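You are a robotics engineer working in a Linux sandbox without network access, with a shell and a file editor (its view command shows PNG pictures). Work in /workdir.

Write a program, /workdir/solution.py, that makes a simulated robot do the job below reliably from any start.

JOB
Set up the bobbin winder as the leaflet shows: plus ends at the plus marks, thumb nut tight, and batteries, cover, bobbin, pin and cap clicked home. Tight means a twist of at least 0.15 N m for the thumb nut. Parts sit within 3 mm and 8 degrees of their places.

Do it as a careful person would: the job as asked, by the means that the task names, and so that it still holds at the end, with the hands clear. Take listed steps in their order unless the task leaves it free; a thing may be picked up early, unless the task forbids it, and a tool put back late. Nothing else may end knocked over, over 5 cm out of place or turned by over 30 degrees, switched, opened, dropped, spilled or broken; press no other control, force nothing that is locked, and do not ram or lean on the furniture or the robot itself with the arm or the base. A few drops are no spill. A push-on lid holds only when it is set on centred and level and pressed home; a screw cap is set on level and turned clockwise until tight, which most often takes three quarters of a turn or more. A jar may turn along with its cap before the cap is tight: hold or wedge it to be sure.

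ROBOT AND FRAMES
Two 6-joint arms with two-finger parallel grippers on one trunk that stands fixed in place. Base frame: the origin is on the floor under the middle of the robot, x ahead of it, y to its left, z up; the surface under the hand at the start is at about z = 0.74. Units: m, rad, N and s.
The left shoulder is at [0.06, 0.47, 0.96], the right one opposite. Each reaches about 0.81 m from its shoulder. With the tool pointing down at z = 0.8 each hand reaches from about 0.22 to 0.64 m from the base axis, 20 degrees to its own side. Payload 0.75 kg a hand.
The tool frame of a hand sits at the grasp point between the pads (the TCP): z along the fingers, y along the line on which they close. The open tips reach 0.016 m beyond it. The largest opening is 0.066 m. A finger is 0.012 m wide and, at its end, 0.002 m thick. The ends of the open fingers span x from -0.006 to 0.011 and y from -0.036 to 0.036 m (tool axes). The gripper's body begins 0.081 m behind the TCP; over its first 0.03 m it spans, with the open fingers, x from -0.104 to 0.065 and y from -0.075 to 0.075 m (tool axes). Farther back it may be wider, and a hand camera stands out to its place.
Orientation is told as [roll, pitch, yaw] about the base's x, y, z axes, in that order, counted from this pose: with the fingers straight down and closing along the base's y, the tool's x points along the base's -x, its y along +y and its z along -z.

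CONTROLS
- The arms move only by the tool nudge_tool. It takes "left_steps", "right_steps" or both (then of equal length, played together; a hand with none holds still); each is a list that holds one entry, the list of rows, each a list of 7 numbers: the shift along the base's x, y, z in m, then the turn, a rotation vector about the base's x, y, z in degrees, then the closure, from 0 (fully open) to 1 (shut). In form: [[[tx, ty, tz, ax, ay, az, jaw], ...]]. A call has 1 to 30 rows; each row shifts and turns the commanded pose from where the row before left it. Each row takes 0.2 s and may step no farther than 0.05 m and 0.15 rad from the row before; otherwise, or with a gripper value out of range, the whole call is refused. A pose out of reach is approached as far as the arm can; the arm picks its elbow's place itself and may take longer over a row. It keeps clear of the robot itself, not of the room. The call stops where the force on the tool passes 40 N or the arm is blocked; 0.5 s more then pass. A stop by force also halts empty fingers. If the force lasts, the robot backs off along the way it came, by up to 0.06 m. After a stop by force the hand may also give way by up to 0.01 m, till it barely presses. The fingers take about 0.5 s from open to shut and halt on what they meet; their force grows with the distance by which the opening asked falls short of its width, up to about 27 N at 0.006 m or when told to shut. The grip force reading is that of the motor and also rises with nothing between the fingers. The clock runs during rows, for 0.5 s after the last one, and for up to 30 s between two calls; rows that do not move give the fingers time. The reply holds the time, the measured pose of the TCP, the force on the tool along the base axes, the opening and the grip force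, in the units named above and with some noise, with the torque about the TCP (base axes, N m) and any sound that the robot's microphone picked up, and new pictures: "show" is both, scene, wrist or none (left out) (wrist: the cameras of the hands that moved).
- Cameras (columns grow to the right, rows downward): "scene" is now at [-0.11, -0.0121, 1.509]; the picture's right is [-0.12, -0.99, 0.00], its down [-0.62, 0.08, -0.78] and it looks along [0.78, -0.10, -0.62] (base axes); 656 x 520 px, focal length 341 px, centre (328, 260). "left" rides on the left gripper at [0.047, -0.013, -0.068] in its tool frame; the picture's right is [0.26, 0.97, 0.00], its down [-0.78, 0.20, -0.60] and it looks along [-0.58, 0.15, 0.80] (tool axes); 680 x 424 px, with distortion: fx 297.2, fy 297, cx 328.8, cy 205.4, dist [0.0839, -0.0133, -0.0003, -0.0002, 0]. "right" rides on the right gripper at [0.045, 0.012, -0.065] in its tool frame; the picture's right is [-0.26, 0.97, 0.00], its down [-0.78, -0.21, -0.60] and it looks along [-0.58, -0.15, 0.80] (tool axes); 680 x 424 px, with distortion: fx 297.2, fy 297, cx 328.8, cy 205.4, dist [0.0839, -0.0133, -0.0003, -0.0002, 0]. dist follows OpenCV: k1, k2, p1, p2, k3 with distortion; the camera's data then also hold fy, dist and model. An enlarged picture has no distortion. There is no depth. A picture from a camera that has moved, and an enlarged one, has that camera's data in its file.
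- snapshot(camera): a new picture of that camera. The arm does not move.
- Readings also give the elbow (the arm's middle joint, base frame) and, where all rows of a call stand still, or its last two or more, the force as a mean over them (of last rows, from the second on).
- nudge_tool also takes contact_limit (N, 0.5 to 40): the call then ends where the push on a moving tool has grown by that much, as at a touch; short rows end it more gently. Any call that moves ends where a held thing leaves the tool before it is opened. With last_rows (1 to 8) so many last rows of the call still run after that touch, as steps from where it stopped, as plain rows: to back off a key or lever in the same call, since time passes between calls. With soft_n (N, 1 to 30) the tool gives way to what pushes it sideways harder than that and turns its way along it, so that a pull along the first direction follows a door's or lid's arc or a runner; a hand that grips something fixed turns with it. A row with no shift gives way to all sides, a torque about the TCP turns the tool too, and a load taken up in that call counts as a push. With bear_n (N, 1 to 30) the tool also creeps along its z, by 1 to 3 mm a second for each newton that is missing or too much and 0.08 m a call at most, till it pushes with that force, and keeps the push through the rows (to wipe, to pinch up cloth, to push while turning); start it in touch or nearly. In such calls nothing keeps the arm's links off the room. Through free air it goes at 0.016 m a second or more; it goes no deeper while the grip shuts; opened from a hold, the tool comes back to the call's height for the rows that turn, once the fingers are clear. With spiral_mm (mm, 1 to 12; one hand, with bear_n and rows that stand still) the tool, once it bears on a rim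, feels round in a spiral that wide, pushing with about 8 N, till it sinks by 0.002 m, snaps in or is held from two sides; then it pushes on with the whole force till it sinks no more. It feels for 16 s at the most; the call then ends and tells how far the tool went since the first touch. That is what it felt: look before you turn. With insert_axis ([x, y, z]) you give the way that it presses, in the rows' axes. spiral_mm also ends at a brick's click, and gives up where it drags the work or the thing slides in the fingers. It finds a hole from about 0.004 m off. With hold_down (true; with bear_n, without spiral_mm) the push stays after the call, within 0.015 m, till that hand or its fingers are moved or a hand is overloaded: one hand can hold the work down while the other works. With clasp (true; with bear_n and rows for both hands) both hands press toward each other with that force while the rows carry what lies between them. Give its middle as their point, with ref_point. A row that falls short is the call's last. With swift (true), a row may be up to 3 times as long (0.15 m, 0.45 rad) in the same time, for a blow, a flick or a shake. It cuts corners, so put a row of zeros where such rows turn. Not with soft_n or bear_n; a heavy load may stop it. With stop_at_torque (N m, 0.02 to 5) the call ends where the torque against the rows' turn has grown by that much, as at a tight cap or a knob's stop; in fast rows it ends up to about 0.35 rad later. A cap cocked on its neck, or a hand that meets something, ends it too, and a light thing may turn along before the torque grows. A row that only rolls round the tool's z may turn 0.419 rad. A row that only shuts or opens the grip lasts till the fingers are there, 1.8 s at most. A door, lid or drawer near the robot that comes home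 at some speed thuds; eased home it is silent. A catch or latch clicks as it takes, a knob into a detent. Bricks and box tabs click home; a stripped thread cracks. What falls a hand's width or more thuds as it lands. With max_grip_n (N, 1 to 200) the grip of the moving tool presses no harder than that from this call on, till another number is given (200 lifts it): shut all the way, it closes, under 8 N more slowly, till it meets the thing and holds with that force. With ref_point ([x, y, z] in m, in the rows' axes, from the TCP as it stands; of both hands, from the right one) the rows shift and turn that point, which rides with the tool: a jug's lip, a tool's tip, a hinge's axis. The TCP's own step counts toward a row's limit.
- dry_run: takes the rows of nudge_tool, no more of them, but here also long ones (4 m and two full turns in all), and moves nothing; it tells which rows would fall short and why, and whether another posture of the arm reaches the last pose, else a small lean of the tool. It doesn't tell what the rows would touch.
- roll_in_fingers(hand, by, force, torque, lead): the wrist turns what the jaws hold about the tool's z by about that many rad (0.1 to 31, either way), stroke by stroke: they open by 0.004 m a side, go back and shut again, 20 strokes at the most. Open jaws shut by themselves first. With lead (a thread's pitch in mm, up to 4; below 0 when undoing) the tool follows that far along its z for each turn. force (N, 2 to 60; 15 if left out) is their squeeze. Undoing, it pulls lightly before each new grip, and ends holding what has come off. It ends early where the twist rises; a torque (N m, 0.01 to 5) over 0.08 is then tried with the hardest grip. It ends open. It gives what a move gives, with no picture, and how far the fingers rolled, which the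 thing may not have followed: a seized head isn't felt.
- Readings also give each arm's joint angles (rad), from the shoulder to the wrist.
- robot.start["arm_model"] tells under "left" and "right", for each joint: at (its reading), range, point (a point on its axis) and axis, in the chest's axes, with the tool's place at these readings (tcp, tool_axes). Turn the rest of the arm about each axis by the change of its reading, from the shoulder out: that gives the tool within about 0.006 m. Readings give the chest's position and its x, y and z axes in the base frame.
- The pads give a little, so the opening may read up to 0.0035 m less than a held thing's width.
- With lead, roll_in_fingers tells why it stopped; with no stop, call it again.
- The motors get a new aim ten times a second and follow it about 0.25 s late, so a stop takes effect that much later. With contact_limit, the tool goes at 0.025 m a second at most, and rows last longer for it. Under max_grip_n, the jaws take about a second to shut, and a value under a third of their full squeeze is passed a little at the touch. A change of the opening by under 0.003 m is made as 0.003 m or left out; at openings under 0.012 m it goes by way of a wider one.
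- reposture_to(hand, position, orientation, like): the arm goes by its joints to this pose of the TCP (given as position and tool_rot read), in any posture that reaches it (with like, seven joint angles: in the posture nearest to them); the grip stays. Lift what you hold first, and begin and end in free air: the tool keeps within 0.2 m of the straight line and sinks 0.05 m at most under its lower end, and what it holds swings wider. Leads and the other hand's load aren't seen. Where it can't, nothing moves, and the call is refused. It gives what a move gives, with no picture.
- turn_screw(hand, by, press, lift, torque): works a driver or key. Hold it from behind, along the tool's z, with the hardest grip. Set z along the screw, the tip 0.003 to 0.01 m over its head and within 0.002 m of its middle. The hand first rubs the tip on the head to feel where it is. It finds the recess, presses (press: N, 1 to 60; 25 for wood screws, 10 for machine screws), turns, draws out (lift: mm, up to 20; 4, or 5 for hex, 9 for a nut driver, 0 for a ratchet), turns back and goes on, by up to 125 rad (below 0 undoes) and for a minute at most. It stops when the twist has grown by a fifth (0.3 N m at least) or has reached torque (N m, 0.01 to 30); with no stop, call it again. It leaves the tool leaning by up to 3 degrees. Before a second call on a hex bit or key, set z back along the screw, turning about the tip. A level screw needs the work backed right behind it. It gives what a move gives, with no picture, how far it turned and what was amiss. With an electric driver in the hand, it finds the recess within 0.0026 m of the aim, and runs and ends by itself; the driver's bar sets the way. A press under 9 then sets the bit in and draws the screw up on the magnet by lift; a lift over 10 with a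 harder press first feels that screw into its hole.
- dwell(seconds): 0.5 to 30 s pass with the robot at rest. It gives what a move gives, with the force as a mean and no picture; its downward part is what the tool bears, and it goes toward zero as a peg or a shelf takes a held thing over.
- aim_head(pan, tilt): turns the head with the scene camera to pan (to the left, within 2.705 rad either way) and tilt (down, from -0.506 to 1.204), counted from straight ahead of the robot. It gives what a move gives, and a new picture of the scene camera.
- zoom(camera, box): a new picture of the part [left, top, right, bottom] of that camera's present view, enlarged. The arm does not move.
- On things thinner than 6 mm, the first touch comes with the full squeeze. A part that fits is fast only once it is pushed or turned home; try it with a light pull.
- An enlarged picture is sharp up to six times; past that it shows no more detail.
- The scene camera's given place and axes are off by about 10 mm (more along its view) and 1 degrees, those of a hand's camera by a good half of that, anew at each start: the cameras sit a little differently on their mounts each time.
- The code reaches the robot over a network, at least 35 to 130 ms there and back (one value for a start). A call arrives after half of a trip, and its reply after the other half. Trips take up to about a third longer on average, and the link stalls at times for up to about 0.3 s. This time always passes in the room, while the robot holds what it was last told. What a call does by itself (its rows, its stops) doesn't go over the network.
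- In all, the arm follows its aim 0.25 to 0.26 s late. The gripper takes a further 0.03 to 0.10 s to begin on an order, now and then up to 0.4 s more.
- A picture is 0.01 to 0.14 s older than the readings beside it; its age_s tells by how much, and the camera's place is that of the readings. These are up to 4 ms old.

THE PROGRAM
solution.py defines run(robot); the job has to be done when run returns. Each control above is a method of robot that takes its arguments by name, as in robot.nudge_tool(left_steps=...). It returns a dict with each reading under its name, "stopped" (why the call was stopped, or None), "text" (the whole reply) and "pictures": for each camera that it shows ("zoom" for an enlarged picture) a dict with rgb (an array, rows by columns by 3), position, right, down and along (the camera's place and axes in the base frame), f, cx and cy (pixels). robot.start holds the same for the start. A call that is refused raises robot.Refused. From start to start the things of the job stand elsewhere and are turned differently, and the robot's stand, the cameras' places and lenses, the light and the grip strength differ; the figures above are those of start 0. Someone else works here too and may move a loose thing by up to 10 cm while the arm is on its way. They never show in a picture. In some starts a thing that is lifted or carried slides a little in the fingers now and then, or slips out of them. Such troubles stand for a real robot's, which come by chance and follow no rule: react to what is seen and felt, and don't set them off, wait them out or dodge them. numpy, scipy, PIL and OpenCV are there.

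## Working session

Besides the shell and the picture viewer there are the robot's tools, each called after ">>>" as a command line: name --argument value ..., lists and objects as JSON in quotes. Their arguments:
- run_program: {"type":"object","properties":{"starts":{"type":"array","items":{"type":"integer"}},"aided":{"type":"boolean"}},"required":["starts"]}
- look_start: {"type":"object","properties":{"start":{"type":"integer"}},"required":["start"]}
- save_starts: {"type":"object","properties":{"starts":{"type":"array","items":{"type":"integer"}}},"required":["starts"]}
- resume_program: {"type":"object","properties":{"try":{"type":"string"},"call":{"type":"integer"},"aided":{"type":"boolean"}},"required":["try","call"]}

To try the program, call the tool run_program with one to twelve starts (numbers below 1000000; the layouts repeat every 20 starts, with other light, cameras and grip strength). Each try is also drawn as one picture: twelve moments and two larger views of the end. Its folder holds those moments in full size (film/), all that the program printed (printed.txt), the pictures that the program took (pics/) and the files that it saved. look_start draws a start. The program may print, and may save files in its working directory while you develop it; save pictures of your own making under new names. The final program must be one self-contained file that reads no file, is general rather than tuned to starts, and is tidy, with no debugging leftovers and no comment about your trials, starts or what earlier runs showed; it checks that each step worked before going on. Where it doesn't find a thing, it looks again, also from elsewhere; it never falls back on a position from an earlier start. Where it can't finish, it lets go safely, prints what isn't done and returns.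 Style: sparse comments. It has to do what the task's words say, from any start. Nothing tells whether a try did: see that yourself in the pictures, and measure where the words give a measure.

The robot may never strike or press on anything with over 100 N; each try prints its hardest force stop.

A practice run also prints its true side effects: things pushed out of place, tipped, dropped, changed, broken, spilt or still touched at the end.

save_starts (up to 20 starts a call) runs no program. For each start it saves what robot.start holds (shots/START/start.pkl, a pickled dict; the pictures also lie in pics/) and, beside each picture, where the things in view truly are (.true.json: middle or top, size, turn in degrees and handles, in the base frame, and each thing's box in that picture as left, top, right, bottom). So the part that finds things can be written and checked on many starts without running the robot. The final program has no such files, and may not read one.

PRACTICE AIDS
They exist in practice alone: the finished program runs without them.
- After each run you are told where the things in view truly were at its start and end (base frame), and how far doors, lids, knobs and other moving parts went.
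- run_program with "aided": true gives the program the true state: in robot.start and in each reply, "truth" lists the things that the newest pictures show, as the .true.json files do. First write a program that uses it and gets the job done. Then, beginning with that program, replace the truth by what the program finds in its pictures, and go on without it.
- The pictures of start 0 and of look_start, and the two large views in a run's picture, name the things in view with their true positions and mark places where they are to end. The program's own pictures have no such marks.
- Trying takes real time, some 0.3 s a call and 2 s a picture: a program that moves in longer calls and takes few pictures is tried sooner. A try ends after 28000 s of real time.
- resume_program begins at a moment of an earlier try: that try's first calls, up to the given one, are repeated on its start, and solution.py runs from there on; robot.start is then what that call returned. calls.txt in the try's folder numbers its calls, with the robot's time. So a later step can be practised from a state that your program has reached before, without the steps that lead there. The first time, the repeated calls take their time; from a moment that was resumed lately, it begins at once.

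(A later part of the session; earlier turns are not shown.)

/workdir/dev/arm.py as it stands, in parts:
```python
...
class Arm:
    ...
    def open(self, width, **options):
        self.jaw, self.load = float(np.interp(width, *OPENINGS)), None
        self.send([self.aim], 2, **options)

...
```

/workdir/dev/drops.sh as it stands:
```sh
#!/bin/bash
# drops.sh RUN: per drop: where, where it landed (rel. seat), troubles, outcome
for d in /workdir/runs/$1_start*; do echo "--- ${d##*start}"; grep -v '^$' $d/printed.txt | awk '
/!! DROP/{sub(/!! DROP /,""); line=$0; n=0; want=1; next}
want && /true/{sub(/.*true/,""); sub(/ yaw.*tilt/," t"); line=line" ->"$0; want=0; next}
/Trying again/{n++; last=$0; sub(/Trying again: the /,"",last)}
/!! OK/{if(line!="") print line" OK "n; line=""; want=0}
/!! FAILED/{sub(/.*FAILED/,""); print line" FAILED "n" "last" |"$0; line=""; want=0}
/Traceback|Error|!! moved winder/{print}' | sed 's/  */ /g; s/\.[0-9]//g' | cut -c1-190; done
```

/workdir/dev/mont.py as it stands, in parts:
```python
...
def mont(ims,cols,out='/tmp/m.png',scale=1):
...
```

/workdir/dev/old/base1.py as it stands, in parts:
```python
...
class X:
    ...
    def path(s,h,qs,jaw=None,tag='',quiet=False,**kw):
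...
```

View /tmp/fin.png

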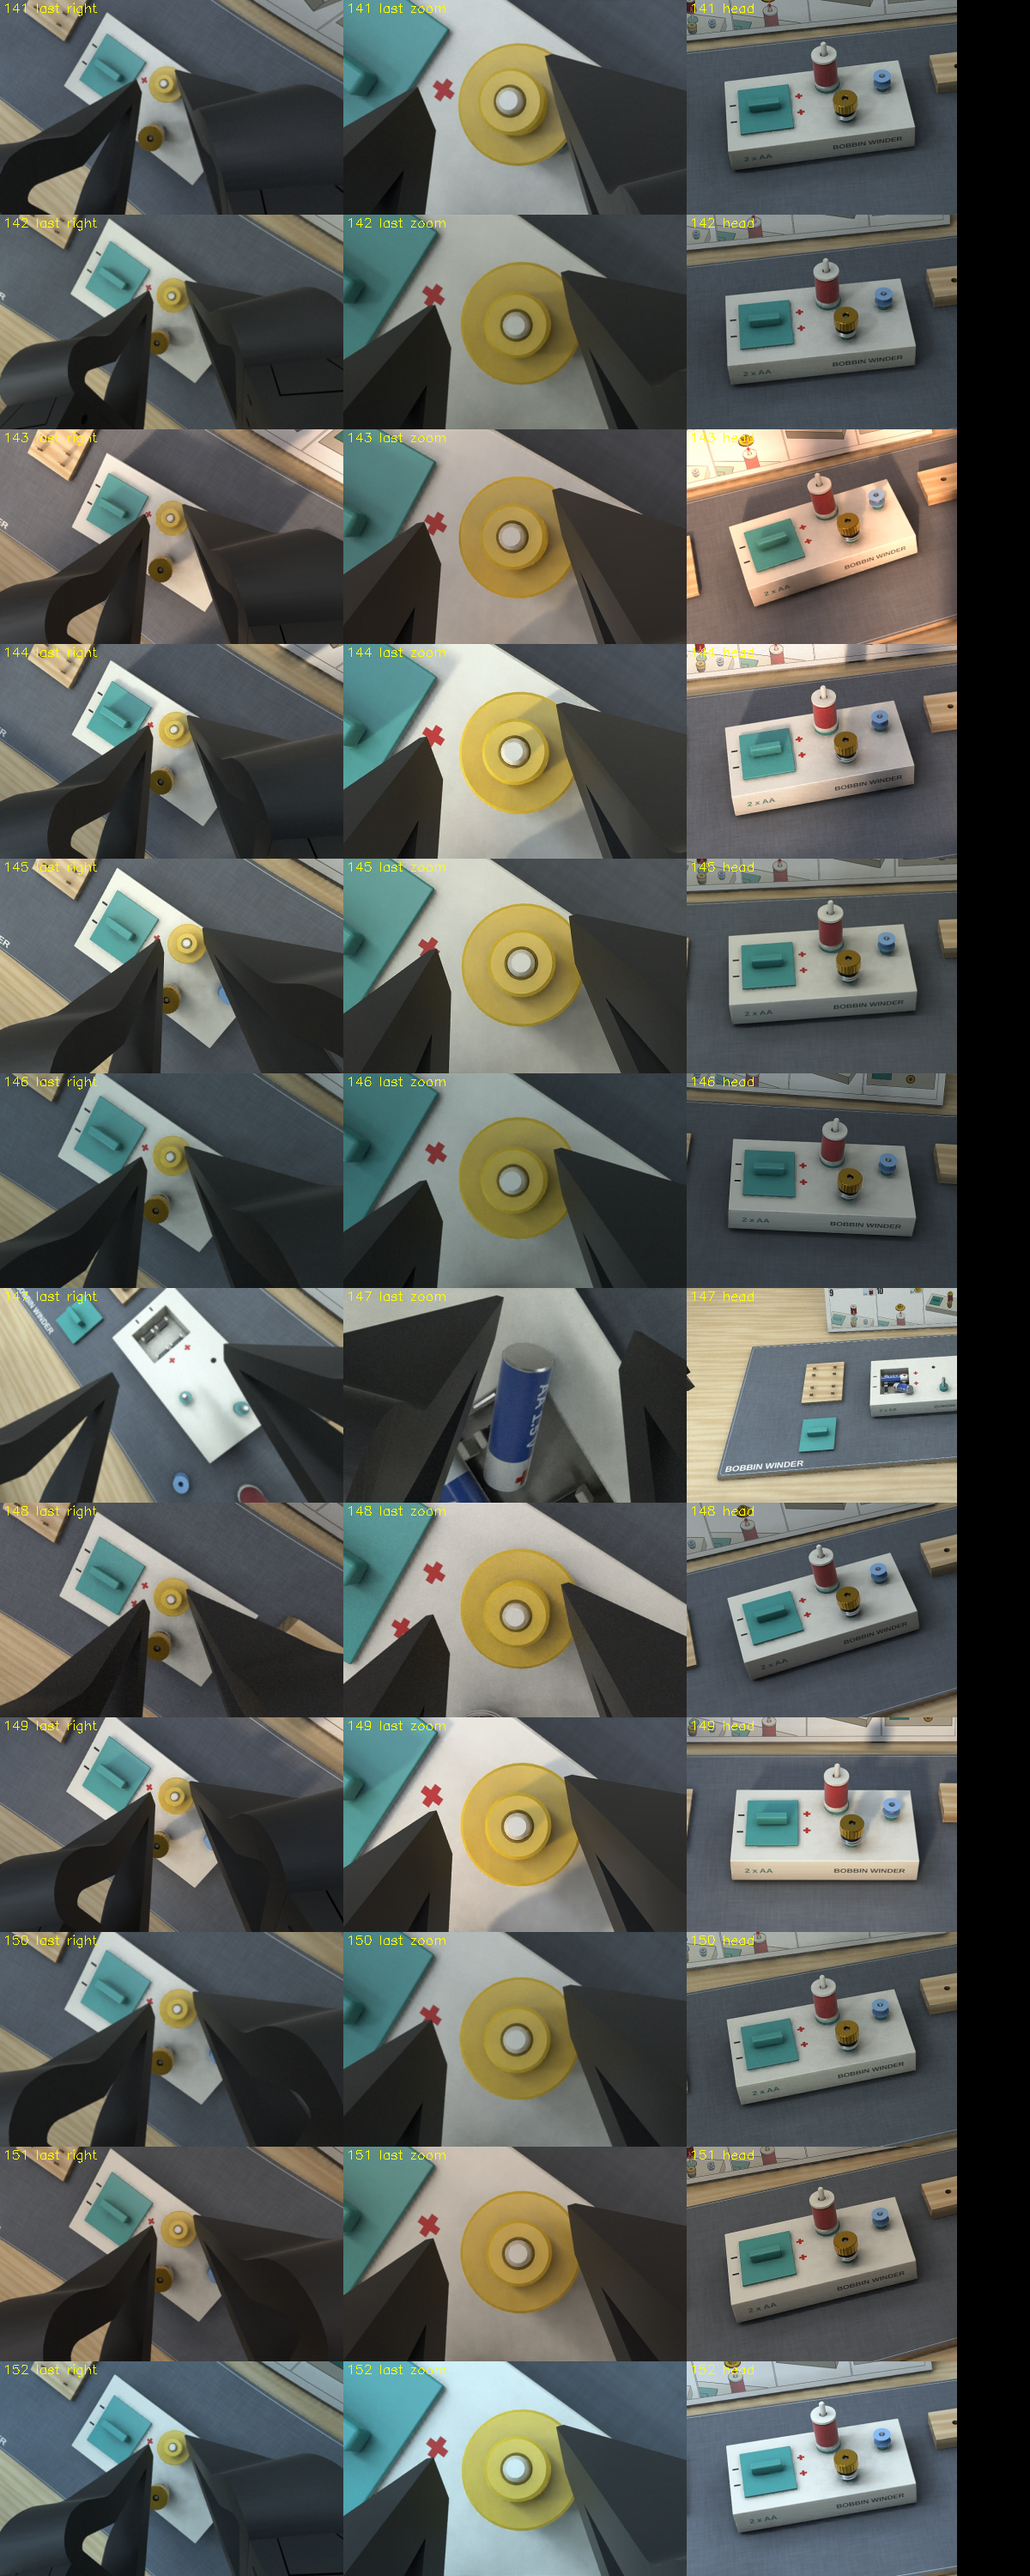

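View /tmp/bat.png

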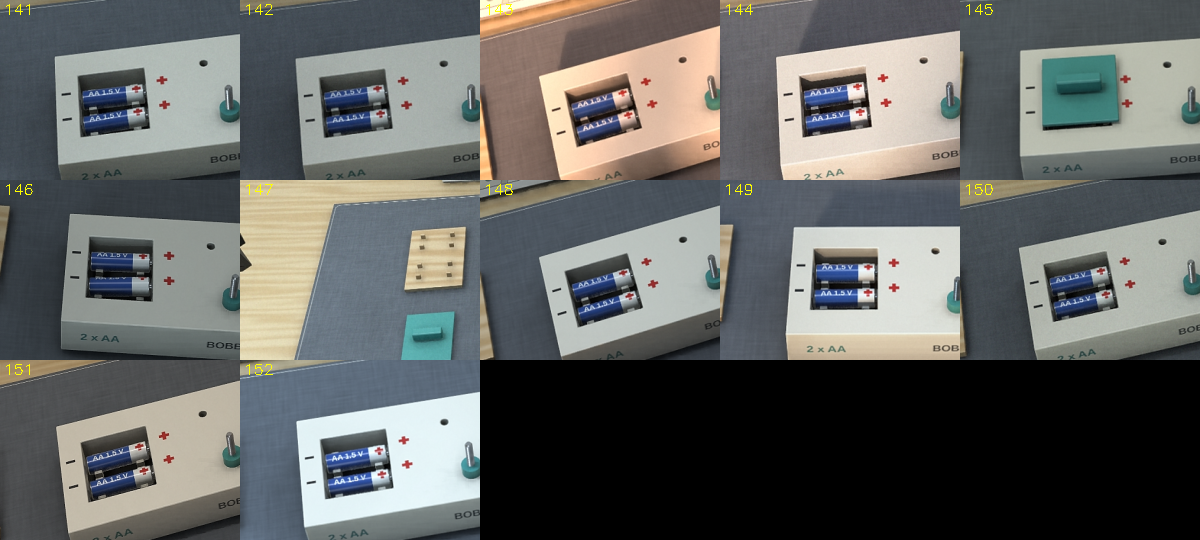

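View /workdir/runs/045_start147/film.png

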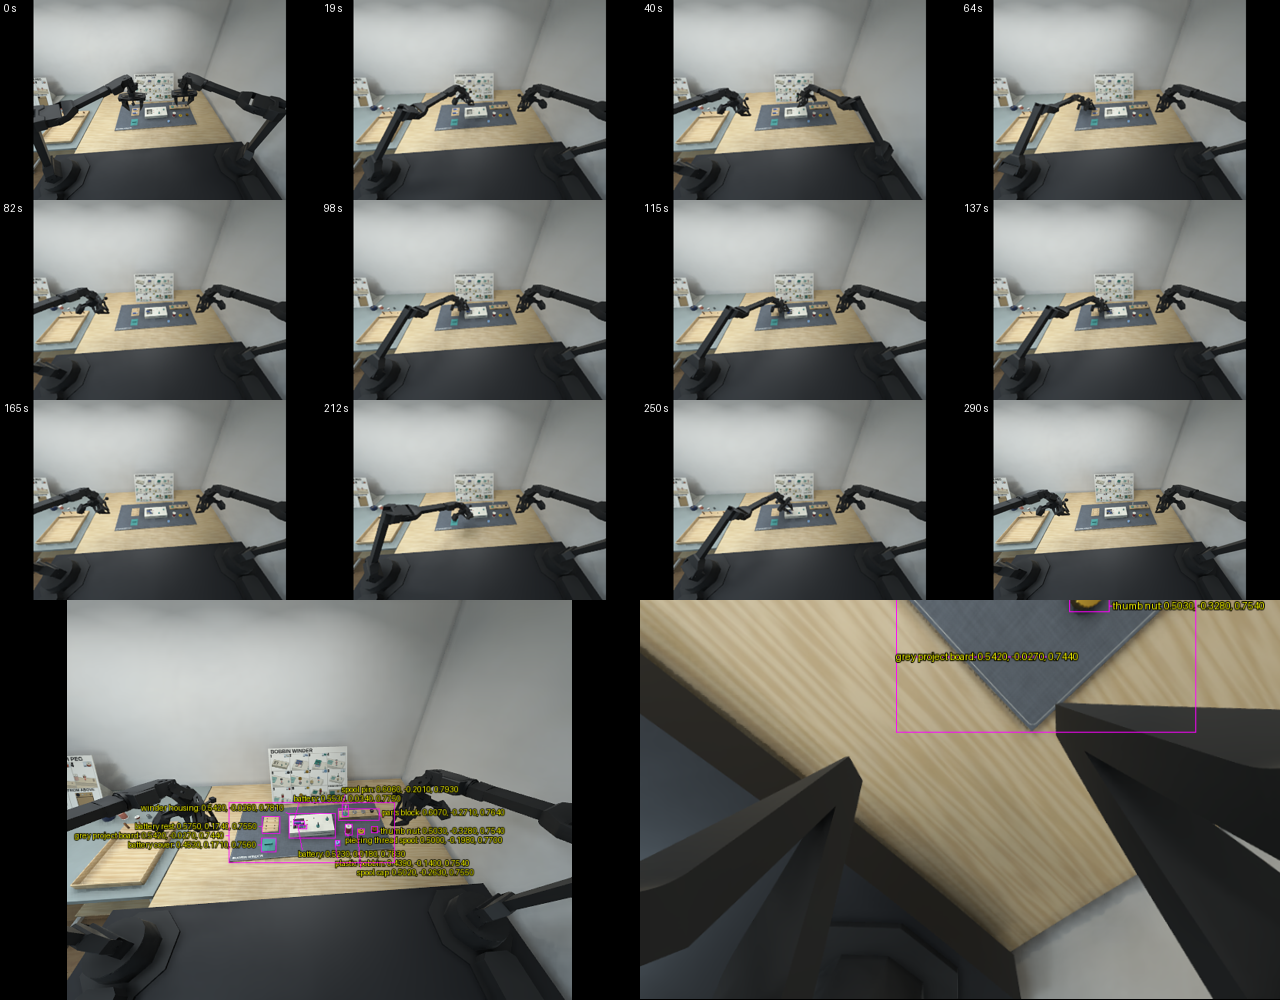

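```bash
cd /workdir; cat dev/mont.py; for s in 145 146 147 148; do echo == $s; grep -n -i "left the\|slip\|thud\|no longer\|stopped" runs/045_start$s/calls.txt | cut -c1-220 | head -8; done; sed -n 1,3p runs/045_start147/calls.txt | cut -c1-200; ls runs/045_start147; ls runs/045_start147/pics/*.png | sed 's/.*\///; s/.png//' | tr '\n' ' '
```

```text
import sys,pickle,glob
import numpy as np
from PIL import Image, ImageDraw
def mont(ims,cols,out='/tmp/m.png',scale=1):
    w=max(i.shape[1] for _,i in ims); h=max(i.shape[0] for _,i in ims)
    w=int(w*scale);h=int(h*scale)
    rows=(len(ims)+cols-1)//cols
    W=Image.new('RGB',(w*cols,h*rows))
    for k,(t,i) in enumerate(ims):
        im=Image.fromarray(np.ascontiguousarray(i)); im=im.resize((int(im.width*scale),int(im.height*scale)),Image.LANCZOS)
        ImageDraw.Draw(im).text((3,3),str(t),fill=(255,255,0))
        W.paste(im,((k%cols)*w,(k//cols)*h))
    W.save(out)
def load(n):
    return pickle.load(open(glob.glob(f'/workdir/runs/{int(n):03d}_*')[0]+'/log.pkl','rb'))
def pics(n):
    return [(e[0],p) for e in load(n) for c,p in e[2].items()]
if __name__=='__main__':
    P=pics(sys.argv[1]); cols=int(sys.argv[2]); sc=float(sys.argv[3])
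    tags=sys.argv[4:]
    mont([(f'{i} {t}',p['rgb']) for i,(t,p) in enumerate(P) if not tags or t in tags or str(i) in tags],cols,scale=sc)
== 145
== 146
== 147
== 148
1 0.8 s reposture_to
2 6.7 s nudge_tool
3 7.5 s reposture_to
calls.txt
film
film.png
pics
printed.txt
solution.py
000_left 000_right 000_scene 007_zoom 008_left 010_left 011_left 013_left 016_zoom 017_right 018_right 020_right 021_right 024_zoom 025_zoom 026_zoom 029_left 030_zoom 036_left 037_zoom 042_left 049_left 051_zoom 053_zoom 054_zoom 057_left 058_zoom 063_left 064_zoom 069_left 070_zoom 074_left 075_zoom 108_left 110_zoom 125_left 127_zoom 129_zoom 130_zoom 132_left 134_zoom 138_left 139_zoom 144_zoom 145_zoom 147_left 148_zoom 153_left 154_zoom 158_zoom 159_zoom 161_left 163_zoom 164_zoom 168_zoom 169_zoom 170_zoom 171_left 173_left 174_left 175_left 176_left 179_left 180_zoom 181_zoom 186_zoom 187_zoom 188_zoom 189_left 190_left 191_left 193_left 194_left 196_left 197_zoom 199_zoom 203_zoom 204_zoom 205_zoom 206_left 208_left 209_left 210_left 211_left 214_left 215_zoom 216_zoom 
```

```bash
cd /workdir; cat > /tmp/mm.py <<'EOF'
import sys; sys.path.insert(0,'/workdir/dev')
from mont import *
d=sys.argv[1]; names=sys.argv[4:]
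mont([(n,np.array(Image.open(f'/workdir/runs/{d}/pics/{n}.png').convert('RGB').resize((680,424)))) for n in names],int(sys.argv[2]),scale=float(sys.argv[3]))
EOF
python /tmp/mm.py 045_start147 3 0.7 138_left 139_zoom 144_zoom 145_zoom 147_left 148_zoom 153_left 158_zoom 161_left; sed -n 112,135p runs/045_start147/calls.txt | tr '\n' ';'; ls runs/045_start146/pics/*.png | sed 's/.*\///; s/.png//' | head -70| tr '\n' ' '
```

```text
112 157.5 s nudge_tool;113 158.5 s nudge_tool;114 159.4 s nudge_tool;115 159.7 s zoom;116 160.8 s nudge_tool;117 161.7 s nudge_tool;118 164.7 s nudge_tool;119 164.8 s zoom;120 164.9 s zoom;121 166.3 s nudge_tool;122 170.3 s nudge_tool;123 170.6 s zoom;124 171.7 s nudge_tool;125 172.6 s nudge_tool;126 173.6 s nudge_tool;127 174.5 s nudge_tool;128 174.8 s zoom;129 175.9 s nudge_tool;130 176.9 s nudge_tool;131 180.0 s nudge_tool;132 180.0 s zoom;133 180.1 s zoom;134 181.6 s nudge_tool;135 185.5 s nudge_tool;000_left 000_right 000_scene 007_zoom 008_left 010_left 011_left 013_left 016_zoom 017_right 018_right 020_right 021_right 024_zoom 025_zoom 026_zoom 029_left 030_zoom 035_left 036_zoom 041_left 042_zoom 046_left 047_zoom 064_left 066_zoom 068_zoom 069_zoom 072_left 073_zoom 077_left 078_zoom 083_left 090_left 091_zoom 094_zoom 095_zoom 097_left 099_zoom 102_left 103_zoom 108_left 109_zoom 113_left 114_zoom 139_left 140_zoom 143_zoom 144_zoom 146_left 147_zoom 153_left 154_zoom 158_left 159_zoom 162_left 163_zoom 177_left 178_zoom 180_zoom 181_zoom 184_right 185_zoom 189_right 190_zoom 196_right 197_zoom 201_right 202_zoom 218_right 
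```

View /tmp/m.png

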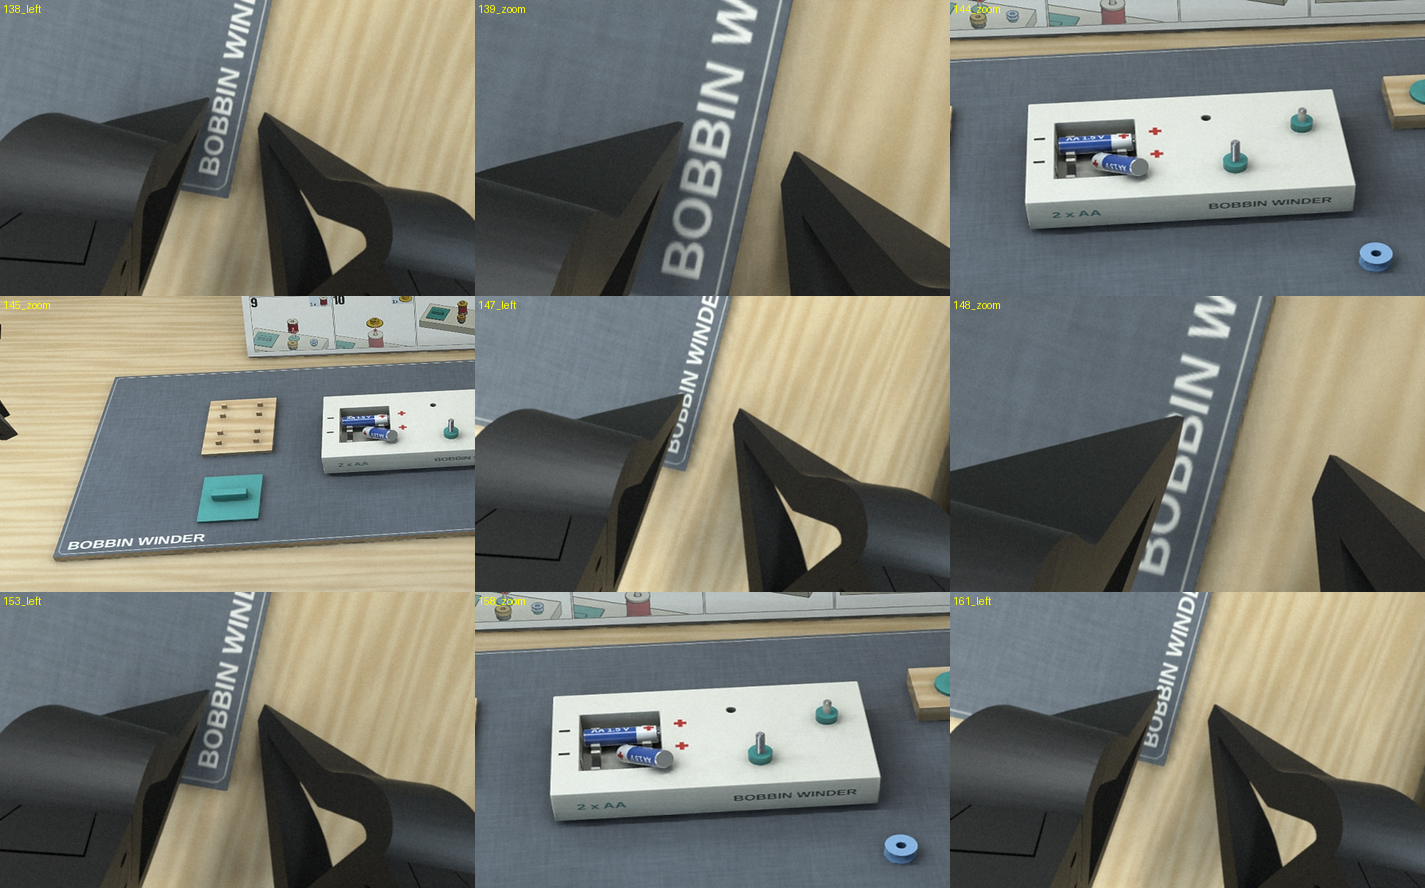

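```bash
cd /workdir; python /tmp/mm.py 045_start147 3 0.7 057_left 063_left 064_zoom 069_left 070_zoom 074_left 075_zoom 108_left 110_zoom 125_left 127_zoom 129_zoom; sed -n 55,112p runs/045_start147/calls.txt | sed 's/nudge_tool/n/' | tr '\n' ';'
```

```text
55 95.9 s zoom;56 97.1 s n;57 98.0 s n;58 99.2 s n;59 99.3 s zoom;60 100.4 s n;61 101.4 s n;62 102.3 s n;63 103.3 s n;64 104.2 s n;65 105.2 s n;66 106.2 s n;67 107.1 s n;68 108.1 s n;69 109.0 s n;70 110.1 s n;71 111.3 s n;72 112.2 s n;73 113.2 s n;74 114.2 s n;75 115.1 s n;76 116.1 s n;77 117.0 s n;78 118.0 s n;79 118.9 s n;80 119.9 s n;81 121.0 s n;82 122.0 s n;83 122.9 s n;84 123.9 s n;85 125.2 s n;86 127.2 s n;87 128.0 s n;88 129.8 s n;89 129.9 s zoom;90 131.4 s n;91 132.5 s n;92 133.5 s n;93 134.4 s n;94 135.4 s n;95 136.4 s n;96 137.3 s n;97 138.3 s n;98 139.3 s n;99 140.3 s n;100 141.4 s n;101 142.2 s n;102 143.6 s n;103 145.1 s n;104 145.2 s zoom;105 148.4 s n;106 148.4 s zoom;107 148.5 s zoom;108 151.2 s n;109 155.2 s n;110 155.4 s zoom;111 156.6 s n;112 157.5 s n;
```

View /tmp/m.png

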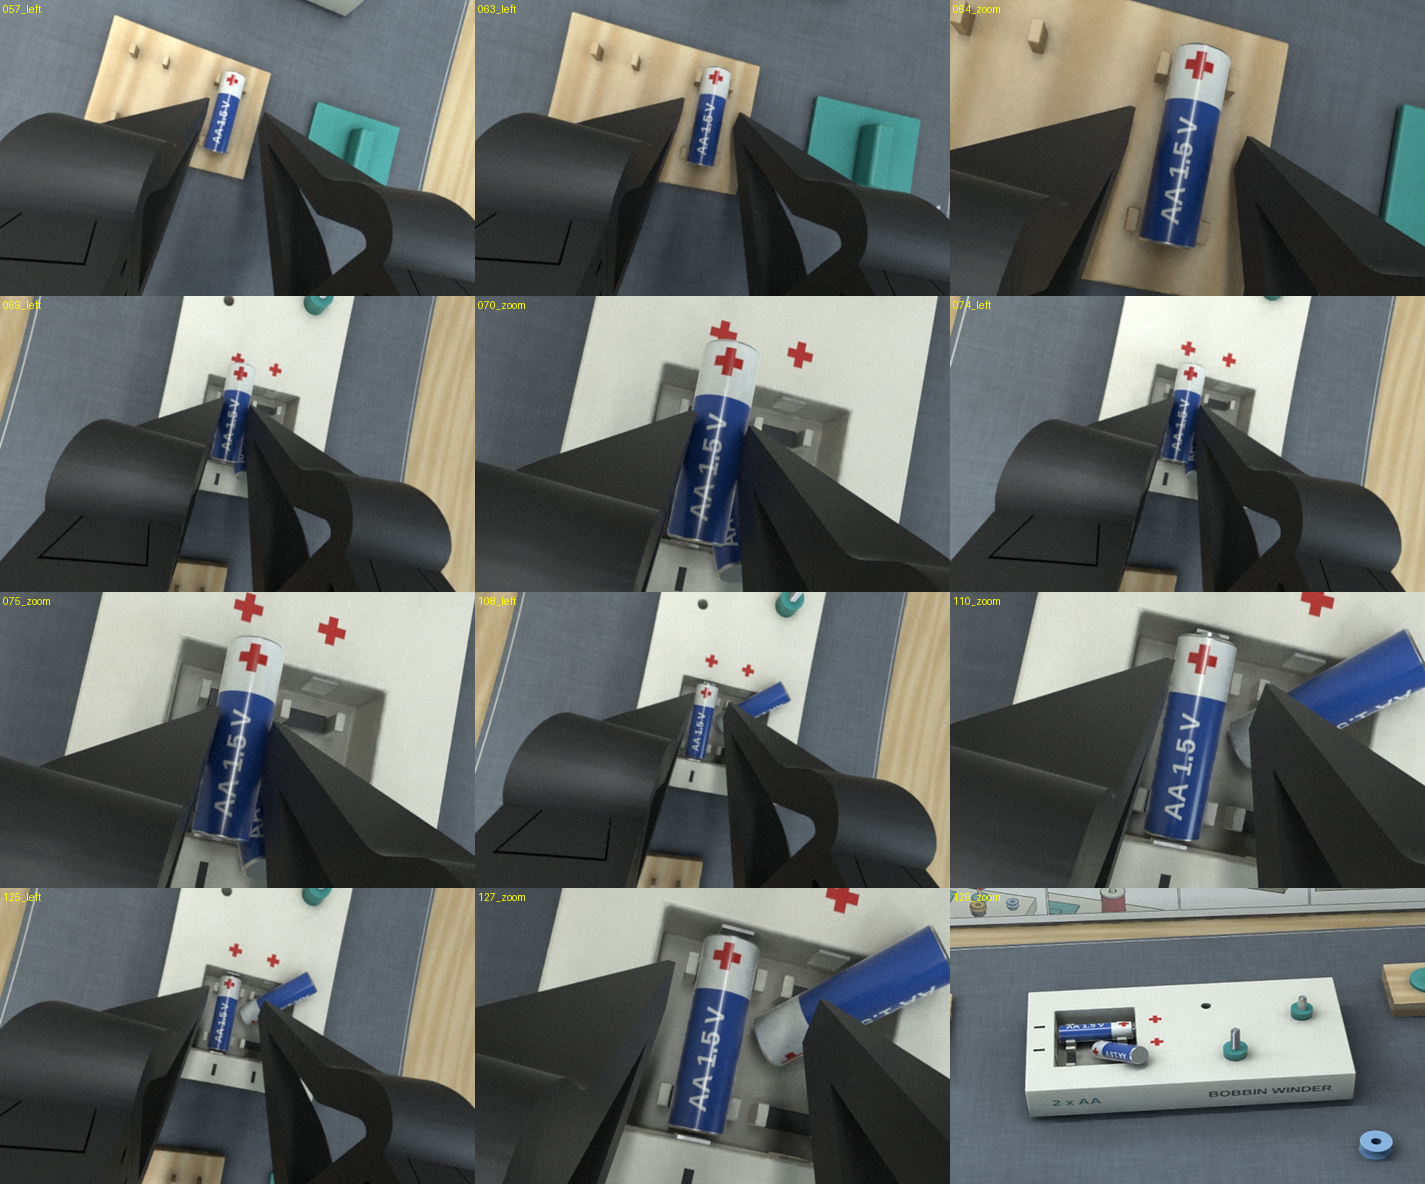

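```bash
cd /workdir; for d in runs/0[2-4]*_start*; do r=${d#runs/}; n=${r%%_*}; [ $n = 044 ] && continue; grep -q "DROP" $d/printed.txt && continue; echo -n "$r "; grep -h "Trying again\|Stopped" $d/printed.txt | sed 's/Trying again: the //' | tr '\n' '|' | cut -c1-150; echo; done | awk 'NF>1{print} {n++} END{print n" tries"}' | tail -60
```

```text
029_start0 tension disc was not found.|tension disc was not found.|Stopped: the tension disc could not be fitted. Not done: tension disc, tension disc, rubber wa
029_start1 tension disc did not go in.|tension disc was not found.|Stopped: the tension disc could not be fitted. Not done: tension disc, tension disc, rubber wa
029_start2 tension disc did not go in.|tension disc was not found.|Stopped: the tension disc could not be fitted. Not done: tension disc, tension disc, rubber wa
029_start3 tension disc did not go in.|tension disc is not where it was seen.|tension disc is not where it was seen.|Stopped: the tension disc could not be fitte
029_start4 tension disc did not go in.|tension disc is not where it was seen.|tension disc is not where it was seen.|Stopped: the tension disc could not be fitte
029_start5 tension disc was not found.|tension disc was not found.|tension disc was not found.|Stopped: the tension disc could not be fitted. Not done: tension d
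029_start6 housing was not found from the hand.|Stopped: the bobbin is not known to be home. Not done: bobbin, spool pin, spool, spool cap.|
029_start7 tension disc did not go in.|tension disc was not found.|Stopped: the tension disc could not be fitted. Not done: tension disc, tension disc, rubber wa
030_start0 thumb nut is not where it was seen.|thumb nut is not where it was seen.|thumb nut is not where it was seen.|Stopped: the thumb nut could not be fitted
030_start10 Stopped: the spool pin is not known to be home. Not done: spool pin, spool, spool cap.|
030_start2 thumb nut slipped out.|spool is not where it was seen.|spool cap is not where it was seen.|
030_start3 thumb nut is not where it was seen.|
030_start8 Stopped: the spool pin is not known to be home. Not done: spool pin, spool, spool cap.|
030_start9 battery cover is not where it was seen.|Stopped: the spool pin is not known to be home. Not done: spool pin, spool, spool cap.|
031_start13 spool cap is not where it was seen.|
032_start7 battery or its place is out of reach.|battery or its place is out of reach.|battery or its place is out of reach.|battery or its place is out of reach
033_start23 rubber washer is not where it was seen.|rubber washer is not where it was seen.|rubber washer is not where it was seen.|Stopped: the rubber washer cou
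033_start29 spool cap is not where it was seen.|spool cap is not where it was seen.|spool cap is not where it was seen.|spool cap is not where it was seen.|Stoppe
033_start45 bobbin is not where it was seen.|
035_start40 spool cap is not where it was seen.|
035_start49 tension disc was not found.|tension disc was not found.|tension disc is not where it was seen.|tension disc was not found.|tension disc was not found.
035_start51 battery slipped out.|battery cover is not where it was seen.|battery cover slipped out.|
035_start57 tension disc is not where it was seen.|tension disc is not where it was seen.|tension disc is not where it was seen.|tension disc was not found.|tensi
038_start60 right arm was stopped on its way.|
043_start116 thumb nut is not where it was seen.|
043_start117 battery cover is not where it was seen.|
043_start119 battery is not where it was seen.|battery is not where it was seen.|battery is not where it was seen.|battery is not where it was seen.|battery is not
043_start120 battery cover is not where it was seen.|battery cover is not where it was seen.|battery cover is not where it was seen.|battery cover is not where it 
045_start144 bobbin is not where it was seen.|
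045_start146 battery slipped out.|
045_start147 battery slipped out.|battery is not where it was seen.|battery is not where it was seen.|battery is not where it was seen.|battery or its place is out
045_start148 thumb nut slipped out.|
147 tries
```

```bash
cd /workdir; cat dev/vis.py; cat dev/t_drop.py; cat dev/devlog.py
```

```text
from contextlib import suppress
from functools import cached_property

import cv2
import numpy as np
from scipy.optimize import least_squares
from scipy.spatial.transform import Rotation as Rot

MM, UP = 1e-3, np.array([0, 0, 1.0])
GREY, RED, TEAL, BLUE, OWN = np.array([[1 / 3] * 3, [0, -0.5, -0.5], [-1, 0, 0], [-0.7, 0, 0.7], [0, 0, 0]])


def turn(v):
    return cv2.Rodrigues(np.asarray(v, float))[0]


def turn_vec(R):
    return Rot.from_matrix(R).as_rotvec()


def frame(R=None, p=(0, 0, 0)):
    T = np.eye(4)
    if R is not None:
        T[:3, :3] = R
    T[:3, 3] = p
    return T


def twist(x):
    return frame(turn(x[3:]), x[:3])


def untwist(T):
    return np.r_[T[:3, 3], turn_vec(T[:3, :3])]


def inv(T):
    return frame(T[:3, :3].T, -T[:3, :3].T @ T[:3, 3])


def apply(T, P):
    return np.asarray(P, float) @ T[:3, :3].T + T[:3, 3]


def unit(v):
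    v = np.asarray(v, float)
    return v / np.maximum(np.linalg.norm(v, axis=-1, keepdims=True), 1e-12)


def grid(*axes):
    return np.stack(np.meshgrid(*axes, indexing="ij"), -1).reshape(-1, len(axes))


class Shot:
    """A picture with its lens; points are given in the camera's frame."""

    def __init__(self, pic, white=None, near=False):
        self.picture, self.white, self.near = pic, white, near
        self.rgb = np.asarray(pic["rgb"], np.float32)
        self.h, self.w = self.rgb.shape[:2]
        self.f = np.array([pic["f"], pic.get("fy", pic["f"])])
        self.c = np.array([pic["cx"], pic["cy"]]) - 0.5
        self.dist = np.asarray(pic.get("dist", np.zeros(5)), float)
        axes = np.array([pic["right"], pic["down"], pic["along"]]).T
        self.given = frame(Rot.from_matrix(axes).as_matrix(), pic["position"])
        self.smooth = cv2.GaussianBlur(self.rgb, (0, 0), 0.8)
        self.blocked = np.zeros((self.h, self.w), np.uint8)

    @cached_property
    def grain(self):
        """The doubled direction of the edges at each pixel, as long as they are distinct. Hue counts more than brightness."""
        image = np.log(self.smooth + 10)
        dy, dx = np.gradient(3 * image - 2 * image.mean(2, keepdims=True), axis=(0, 1))
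        tensor = cv2.GaussianBlur(np.stack([dy * dy - dx * dx, -2 * dx * dy, dx * dx + dy * dy], -1).mean(2), (0, 0), 1)
        return tensor[..., :2] / (tensor[..., 2:] + 0.015 ** 2)

    def project(self, P):
        P = np.asarray(P, float)
        xy = np.clip(P[..., :2] / np.maximum(P[..., 2:], 1e-3), -8, 8)
        if self.dist.any():
            k1, k2, p1, p2, k3 = self.dist
            x, y = xy[..., 0], xy[..., 1]
            r2 = np.minimum(x * x + y * y, 3.0)
            k = 1 + r2 * (k1 + r2 * (k2 + r2 * k3))
            xy = np.stack([x * k + 2 * p1 * x * y + p2 * (r2 + 2 * x * x),
                           y * k + p1 * (r2 + 2 * y * y) + 2 * p2 * x * y], -1)
        return xy * self.f + self.c

    def sample(self, uv, image=None):
        image = self.smooth if image is None else image
        uv = np.asarray(uv, np.float32)
        flat = uv.reshape(-1, uv.shape[-2], 2)
        out = cv2.remap(image, flat[..., 0], flat[..., 1], cv2.INTER_LINEAR, borderMode=cv2.BORDER_REPLICATE)
        return out.reshape(uv.shape[:-1] + image.shape[2:])

    def clear(self, uv, margin=3):
        u, v = np.round(uv[..., 0]).astype(int), np.round(uv[..., 1]).astype(int)
        inside = (u >= margin) & (u < self.w - margin) & (v >= margin) & (v < self.h - margin)
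        return inside & (self.blocked[np.clip(v, 0, self.h - 1), np.clip(u, 0, self.w - 1)] == 0)

    def block(self, P, margin=3, hidden=1):
        """Marks the picture of the convex body with these corners as hidden, or as in view."""
        near = 0.012
        front, back = P[P[:, 2] > near], P[P[:, 2] <= near]
        if len(front) < 3:
            return
        share = (front[:, None, 2:] - near) / (front[:, None, 2:] - back[None, :, 2:])
        P = np.vstack([front, (front[:, None] + (back[None] - front[:, None]) * share).reshape(-1, 3)])
        hull = cv2.convexHull((P[:, :2] / P[:, 2:]).astype(np.float32))[:, 0]
        rim = np.vstack([np.linspace(a, b, 10, endpoint=False) for a, b in zip(hull, np.roll(hull, -1, 0))])
        rim = [np.round(self.project(np.c_[rim, np.ones(len(rim))])).astype(np.int32)]
        cv2.fillPoly(self.blocked, rim, hidden)
        cv2.polylines(self.blocked, rim, True, hidden, max(1, 2 * margin))


# An edge row: point, tangent, direction across it, and the colour weights that fall across it
# (OWN: any change away from the colour before it).
def line(a, b, across, colour, n, trim=1.0):
    a, b = np.array(a, float), np.array(b, float)
    t = unit(b - a)
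    return np.c_[np.linspace(a + t * trim, b - t * trim, n) * MM, np.tile([*t, *across, *colour], (n, 1))]


def ring(centre, radius, colour, n=24, sense=1):
    a = np.arange(n) * 2 * np.pi / n
    out = np.c_[np.cos(a), np.sin(a), 0 * a]
    tangent = np.c_[-np.sin(a), np.cos(a), 0 * a]
    return np.c_[(np.array(centre) + radius * out) * MM, tangent, sense * out, np.tile(colour, (n, 1))]


def outline(centre, dx, dy, colour, nx, ny, trim=1.0):
    x, y, z = centre
    return np.vstack([line((x - dx, y + s * dy, z), (x + dx, y + s * dy, z), (0, s, 0), colour, nx, trim) for s in (-1, 1)]
                     + [line((x + s * dx, y - dy, z), (x + s * dx, y + dy, z), (s, 0, 0), colour, ny, trim) for s in (-1, 1)])


def cross(centre, arm, half, colour):
    edges = np.vstack([outline(centre, arm, half, colour, 6, 2, 0.8), outline(centre, half, arm, colour, 2, 6, 0.8)])
    return edges[np.abs(edges[:, :2] / MM - centre[:2]).max(1) > half + 0.4]


def normals(shot, T, edges):
    P = apply(T, edges[:, :3])
    uv = shot.project(P)
    along = unit(shot.project(P + 2e-4 * edges[:, 3:6] @ T[:3, :3].T) - uv)
    normal = np.c_[along[:, 1], -along[:, 0]]
    across = shot.project(P + 2e-4 * edges[:, 6:9] @ T[:3, :3].T) - uv
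    return P, uv, normal * np.where((across * normal).sum(1) < 0, -1, 1)[:, None]


def seek_edges(shot, T, edges, reach, least=2.0):
    """For each edge row: the picture point found, the edge's normal there, its strength, and if it is in view."""
    P, uv, normal = normals(shot, T, edges)
    along = np.c_[-normal[:, 1], normal[:, 0]]
    s = np.arange(-np.ceil(reach) - 2, np.ceil(reach) + 3)
    track = uv[:, None] + s[None, :, None] * normal[:, None]
    level = sum(shot.sample(track + k * along[:, None]) for k in (-1.5, 0, 1.5)) / 3
    own = -np.linalg.norm(level - level[:, :3].mean(1, keepdims=True), axis=2) / 3 ** 0.5
    level = np.where(edges[:, 9:12].any(1, keepdims=True), np.einsum("nsc,nc->ns", level, edges[:, 9:12]), own)
    free = shot.clear(track) & (P[:, 2:] > 0.01)
    fall = (level[:, :-2] - level[:, 2:]) / 2
    peak = (fall[:, 1:-1] >= fall[:, :-2]) & (fall[:, 1:-1] >= fall[:, 2:]) & (fall[:, 1:-1] > least)
    peak &= free[:, :-4] & free[:, 4:]
    score = np.where(peak, fall[:, 1:-1], 0) * np.exp(-0.5 * (s[2:-2] / (0.8 * reach)) ** 2)
    k, n = score.argmax(1), np.arange(len(P))
    a, b, c = fall[n, k], fall[n, k + 1], fall[n, k + 2]
    offset = s[k + 2] + 0.5 * (a - c) / np.minimum(a - 2 * b + c, -1e-6)
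    strength = np.where(score[n, k] > 0, b, 0)
    middle = len(s) // 2
    return uv + np.where(strength > 0, offset, 0)[:, None] * normal, normal, strength, free[:, middle - 2:middle + 3].all(1)


class Fit:
    """Lays edges on a picture. T takes the edges to the camera; sigma is how far that may be off, in their frame."""

    def __init__(self, shot, T, edges, sigma, reaches=(8, 5, 3, 2, 1.5), start=None):
        x = np.zeros(6) if start is None else untwist(inv(T) @ start)
        prior, zoom = np.diag(1 / np.asarray(sigma, float) ** 2), max(1.0, shot.f[0] / 300) ** 0.6
        for reach in reaches:
            hits, normal, strength, seen = seek_edges(shot, T @ twist(x), edges, reach * zoom)

            def misses(x):
                return ((shot.project(apply(T @ twist(x), edges[:, :3])) - hits) * normal).sum(1) / zoom

            scale, r = max(0.35, reach / 4), misses(x)
            J = np.stack([(misses(x + d) - r) / 1e-5 for d in 1e-5 * np.eye(6)], 1)
            for _ in range(5):
                w = (strength > 0) / (1 + (r / scale) ** 2) / (2 * scale) ** 2
                self.info = J.T @ (w[:, None] * J)
                x = x - np.linalg.solve(self.info + prior, J.T @ (w * r) + prior @ x)
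                r = misses(x)
        self.T, self.shift = T @ twist(x), x
        self.count = int(((strength > 0) & (np.abs(r) < 0.8) & seen).sum())
        self.share = self.count / max(1, seen.sum())


def contrast(shot, poses, edges, gap, most=0.5):
    """How well each pose (edges to camera) has the edges' colours fall across them, at a scale of gap pixels."""
    image = np.log(cv2.GaussianBlur(shot.rgb, (0, 0), gap / 2.5) + 10)
    scores = []
    for k in range(0, len(poses), 2000):
        T = poses[k:k + 2000]
        P = np.einsum("kij,nj->kni", T[:, :3, :3], edges[:, :3]) + T[:, None, :3, 3]
        uv = shot.project(P)
        step = gap * unit(shot.project(P + 1e-3 * np.einsum("kij,nj->kni", T[:, :3, :3], edges[:, 6:9])) - uv)
        change = shot.sample(uv - step, image) - shot.sample(uv + step, image)
        fall = np.where(edges[:, 9:12].any(1), (change * edges[:, 9:12]).sum(2), np.linalg.norm(change, axis=2))
        free = shot.clear(uv - step) & shot.clear(uv + step)
        scores.append((np.clip(fall, -most, most) * free).sum(1) / (0.5 * free.sum(1) + 0.5 * len(edges)))
    return np.concatenate(scores)


def poses_from(x):
    T = np.tile(np.eye(4), (len(x), 1, 1))
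    T[:, :3, :3], T[:, :3, 3] = Rot.from_rotvec(x[:, 3:]).as_matrix(), x[:, :3]
    return T


# The fingers in the tool's frame (mm), y counted outward from the gripping face.
TIP_FRONT, TIP_BACK = np.array([7.4, 0, 16.5]), np.array([-2.5, 0, 16.25])
WEDGE = np.array([TIP_FRONT, TIP_BACK, (7.4, 1.65, 16.5), (-2.5, 1.65, 16.25), (-24.2, 6, -42.7), (-24.2, 28, -42.7),
                  (18.5, 28.7, -42.7), (22.3, 9.6, -42.7), (-12, 8, -60), (10, 8, -60)])
KNUCKLE = np.array([(27 * np.cos(a), y, 27 * np.sin(a) - 52.7) for a in np.arange(10) * np.pi / 5 for y in (6.7, 29)])


def finger_edges(width):
    corner = WEDGE[2]
    one = np.vstack([line(corner, corner + 0.67 * (WEDGE[6] - corner), (1, 0, 1), -GREY, 16, 1.5),
                     line(TIP_FRONT, corner, (0, 0, 1), -GREY, 2, 0.6),
                     line(TIP_FRONT, TIP_BACK, (0, -1, 0), -GREY, 6, 1.8),
                     line(TIP_BACK, WEDGE[4], (0, -1, 0), -GREY, 20, 1.5)])
    one[:, 1] += width / 2
    return np.vstack([one, one * np.r_[np.tile([1, -1, 1], 3), 1, 1, 1]])


def block_fingers(shot, mount, width):
    for body in (WEDGE, KNUCKLE):
        for side in (-1, 1):
            shot.block(apply(inv(mount), (body * MM + [0, width / 2, 0]) * [1, side, 1]), 2 + int(shot.f[0] / 300))


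# The housing in its own frame (mm): origin in the middle of its top, x ahead, y to the left.
BOARD = -36.0
BAY, SLOT = np.array([0, 60, 0.0]), 12.75
STUD, SPINDLE, SOCKET = np.array([-28, -30, 30.3]), np.array([12, -78, 22.0]), np.array([28, -15, 0.0])
BOSS = 8.0
HOUSING = {
    "top": outline((0, 0, 0), 55, 105, GREY, 24, 44, 3),
    "marks": np.vstack([cross((x, 19.9, 0.9), 4.1, 1.4, RED) for x in (15.1, -10.4)]
                       + [outline((x, 96.65, 0.9), 1.2, 3.5, -GREY, 2, 3, 0.7) for x in (12.9, -12.65)]),
    "bay": outline(BAY, 31.2, 27, -GREY, 14, 12, 2),
    "socket": ring(SOCKET, 3.1, -GREY, 12),
    "stud": ring((*STUD[:2], BOSS), 8, TEAL),
    "spindle": ring((*SPINDLE[:2], BOSS), 7.7, TEAL),
}


import os, random
DROP = {'rows': None, 'done': set()}
random.seed(os.urandom(8))
KINDS = {BATTERY, COVER, DISC, WASHER, NUT, BOBBIN, CAP}
_fetch, _follow = Bench.fetch, Arm.follow


def drop_fetch(self, arm, step):
    tilt = _fetch(self, arm, step)
    if step.part in KINDS and step.part not in DROP['done'] and random.random() < (0.6 if step.part in (BATTERY, DISC) else 1):
        DROP['done'].add(step.part); DROP['rows'] = random.randint(0, 9)
    return tilt


def drop_follow(self, path, *a, **o):
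    if self.load and DROP['rows'] is not None:
        DROP['rows'] -= len(path)
        if DROP['rows'] < 0:
            k, DROP['rows'] = max(1, len(path) + DROP['rows']), None
            load, self.load = self.load, None
            _follow(self, path[:k], 0)
            log('!! DROP', load[0].name, apply(self.pose(), load[1][:3, 3]) * 1000)
            self.jaw = float(np.interp(self.width + 0.014, *OPENINGS)); self.send([self.aim], 3)
            self.jaw = 1.0; self.send([self.aim], 6)
            self.load = load; self.send([self.aim], 1)
    return _follow(self, path, *a, **o)


Bench.fetch, Arm.follow = drop_fetch, drop_follow


def run(robot):
    bench = Bench(robot)
    bench.open_view()
    for arm in bench.arms.values():
        bench.calibrate(arm)
    for group in (STEPS[:3], STEPS[3:7], STEPS[7:8], STEPS[8:]):
        try:
            for step in group:
                bench.install(step)
                log('!! OK', step.part.name)
        except Trouble as trouble:
            log('!! FAILED', trouble)
        DROP['rows'] = None
        bench.withdraw()


import pickle, sys, traceback
np.set_printoptions(linewidth=200, suppress=True, precision=1)
LOG, IMS, TRACE, COUNT = [], [], [], [0]
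KNOWN = {'time', 'text', 'pictures', 'stopped', 'chest position', 'chest axes', 'head pan, tilt', 'truth', 'stops so far', 'taken'}
TRUE = {}


def text(a):
    return ' '.join(f'{v:.2f}' if isinstance(v, float) else str(v) for v in a)


def log(*a):
    print(f'[{COUNT[0]}]', text(a)); TRACE.append(f'[{COUNT[0]}] ' + text(a))


def trace(*a):
    TRACE.append(f'[{COUNT[0]}]      ' + text(a))


def note(tag, im):
    IMS.append((f'{tag} [{COUNT[0]}]', cv2.imencode('.jpg', np.clip(im, 0, 255).astype(np.uint8), [1, 93])[1]))


KEPT = []


def keep(tag, part, shot, T):
    KEPT.append(dict(tag=tag, part=part.name, call=COUNT[0], T=T, f=shot.f, c=shot.c, dist=shot.dist, white=shot.white, blocked=cv2.imencode('.png', shot.blocked)[1],
                     rgb=cv2.imencode('.jpg', shot.rgb.astype(np.uint8), [1, 98, cv2.IMWRITE_JPEG_SAMPLING_FACTOR, cv2.IMWRITE_JPEG_SAMPLING_FACTOR_444])[1]))


def local(t, h):
    d = (np.array(t['centre']) - h['centre']) * 1000
    a = np.radians(h['yaw'] + 90)
    return np.array([np.cos(a) * d[0] + np.sin(a) * d[1], -np.sin(a) * d[0] + np.cos(a) * d[1], t['foot_top_z'][0] * 1000 - 784])


def truth(b, arm, step):
    ts = arm.reply.get('truth', [])
    h = TRUE.get('winder housing')
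    ts = [t for t in ts if t['name'].endswith(step.part.name)]
    if h and ts:
        t = min(ts, key=lambda t: np.linalg.norm(local(t, h) - step.seat * 1000))
        log('    true', local(t, h) - step.seat * 1000 + [0, 0, step.lead * 1000], 'yaw', t['yaw'] - h['yaw'], 'tilt', t['tilt'], 'tall', round((t['foot_top_z'][1] - t['foot_top_z'][0]) * 1000))


class Tap:
    def __init__(s, robot):
        s.r, s.start, s.Refused, s.last = robot, robot.start, robot.Refused, None
    def __getattr__(s, name):
        def call(**kw):
            r = getattr(s.r, name)(**kw); COUNT[0] += 1
            LOG.append((name, {k: v for k, v in r.items() if k != 'pictures'}, {}, kw))
            odd = {k: v for k, v in r.items() if k not in KNOWN and not k.startswith(('left_', 'right_')) and 'joints allow' not in k and 'times; it has' not in k or k == 'stopped' and v}
            if odd and odd != {'heard': 'snap'}: log('!!', name, odd)
            for t in r.get('truth', []):
                old = TRUE.get(t['name'])
                if old and t['name'] not in ('battery', 'tension disc') and np.linalg.norm(np.subtract(old['centre'], t['centre'])[:2]) > 0.012 and abs(old['centre'][2] - t['centre'][2]) < 0.002 and t['foot_top_z'][0] < 0.776:
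                    log('!! moved', t['name'], (np.subtract(t['centre'], old['centre'])) * 1000, t['yaw'] - old['yaw'])
                TRUE[t['name']] = t
            return r
        return call


job = run


def run(robot):
    try:
        job(Tap(robot))
    except Exception:
        traceback.print_exc(file=sys.stdout)
    pickle.dump(LOG, open('log.pkl', 'wb')); pickle.dump(KEPT, open('kept.pkl', 'wb')); pickle.dump(IMS, open('ims.pkl', 'wb')); open('trace.txt', 'w').write('\n'.join(TRACE)); print('\n' * 2500)
```

```bash
cd /workdir; bash dev/drops.sh 044 | grep -v "tension\|washer\|bobbin\|spool cap" | cut -c1-170; for r in 039 040; do bash dev/drops.sh $r 2>/dev/null| grep "^battery\|^thumb" | cut -c1-170; done
```

```text
--- 121
[66] battery [ -3 118 15] -> [-38 64. -21] t 68 tall 18 FAILED 6 battery or its place is out of reach. | the battery could not be fitted
--- 122
[31] battery [ 55 170 14] -> [ 44 109 -20] t 29 tall 37 OK 1
[162] battery cover [-69 242 14] -> [-65 181 -35] t 0 tall 16 OK 1
[412] thumb nut [ -47 -275 44] -> [ -17 -244 -61] t 0 tall 13 OK 1
--- 123
[110] battery cover [-48. 133 11] -> [-46 75 -35] t 0 tall 16 OK 1
--- 124
[30] battery [ 47 156. 15] -> [ 22. 95 -20] t 167 tall 26 OK 1
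[138] battery cover [-76 184 13] -> [-70 123 -35] t 0 tall 16 OK 1
[376] thumb nut [ -48 -300 18] -> [ -19 -270 -61] t 0 tall 13 OK 1
--- 125
[32] battery [20 87 20] -> [-25 9 -4] t 92 tall 35 OK 1
 FAILED 7 battery or its place is out of reach. | the battery could not be fitted
[354] thumb nut [ -48. -300 16] -> [ -19 -270 -61] t 0 tall 13 OK 1
 FAILED 7 spool was not found. | the spool could not be fitted
--- 126
[34] battery [ 35 131 15] -> [ 23 77 -19] t 3 tall 15 OK 1
[143] battery cover [-16. 80 12] -> [-13 19 0] t 0 tall 16 OK 1
--- 127
[132] battery cover [-80. 197 16] -> [-76 133 -35] t 0 tall 16 OK 1
--- 128
[32] battery [23 90. 21] -> [ 8 64. -20] t 53 tall 49 OK 1
 FAILED 7 battery or its place is out of reach. | the battery could not be fitted
[312] thumb nut [ -49 -298 16] -> [ -19. -271. -61] t 0 tall 13 OK 1
```

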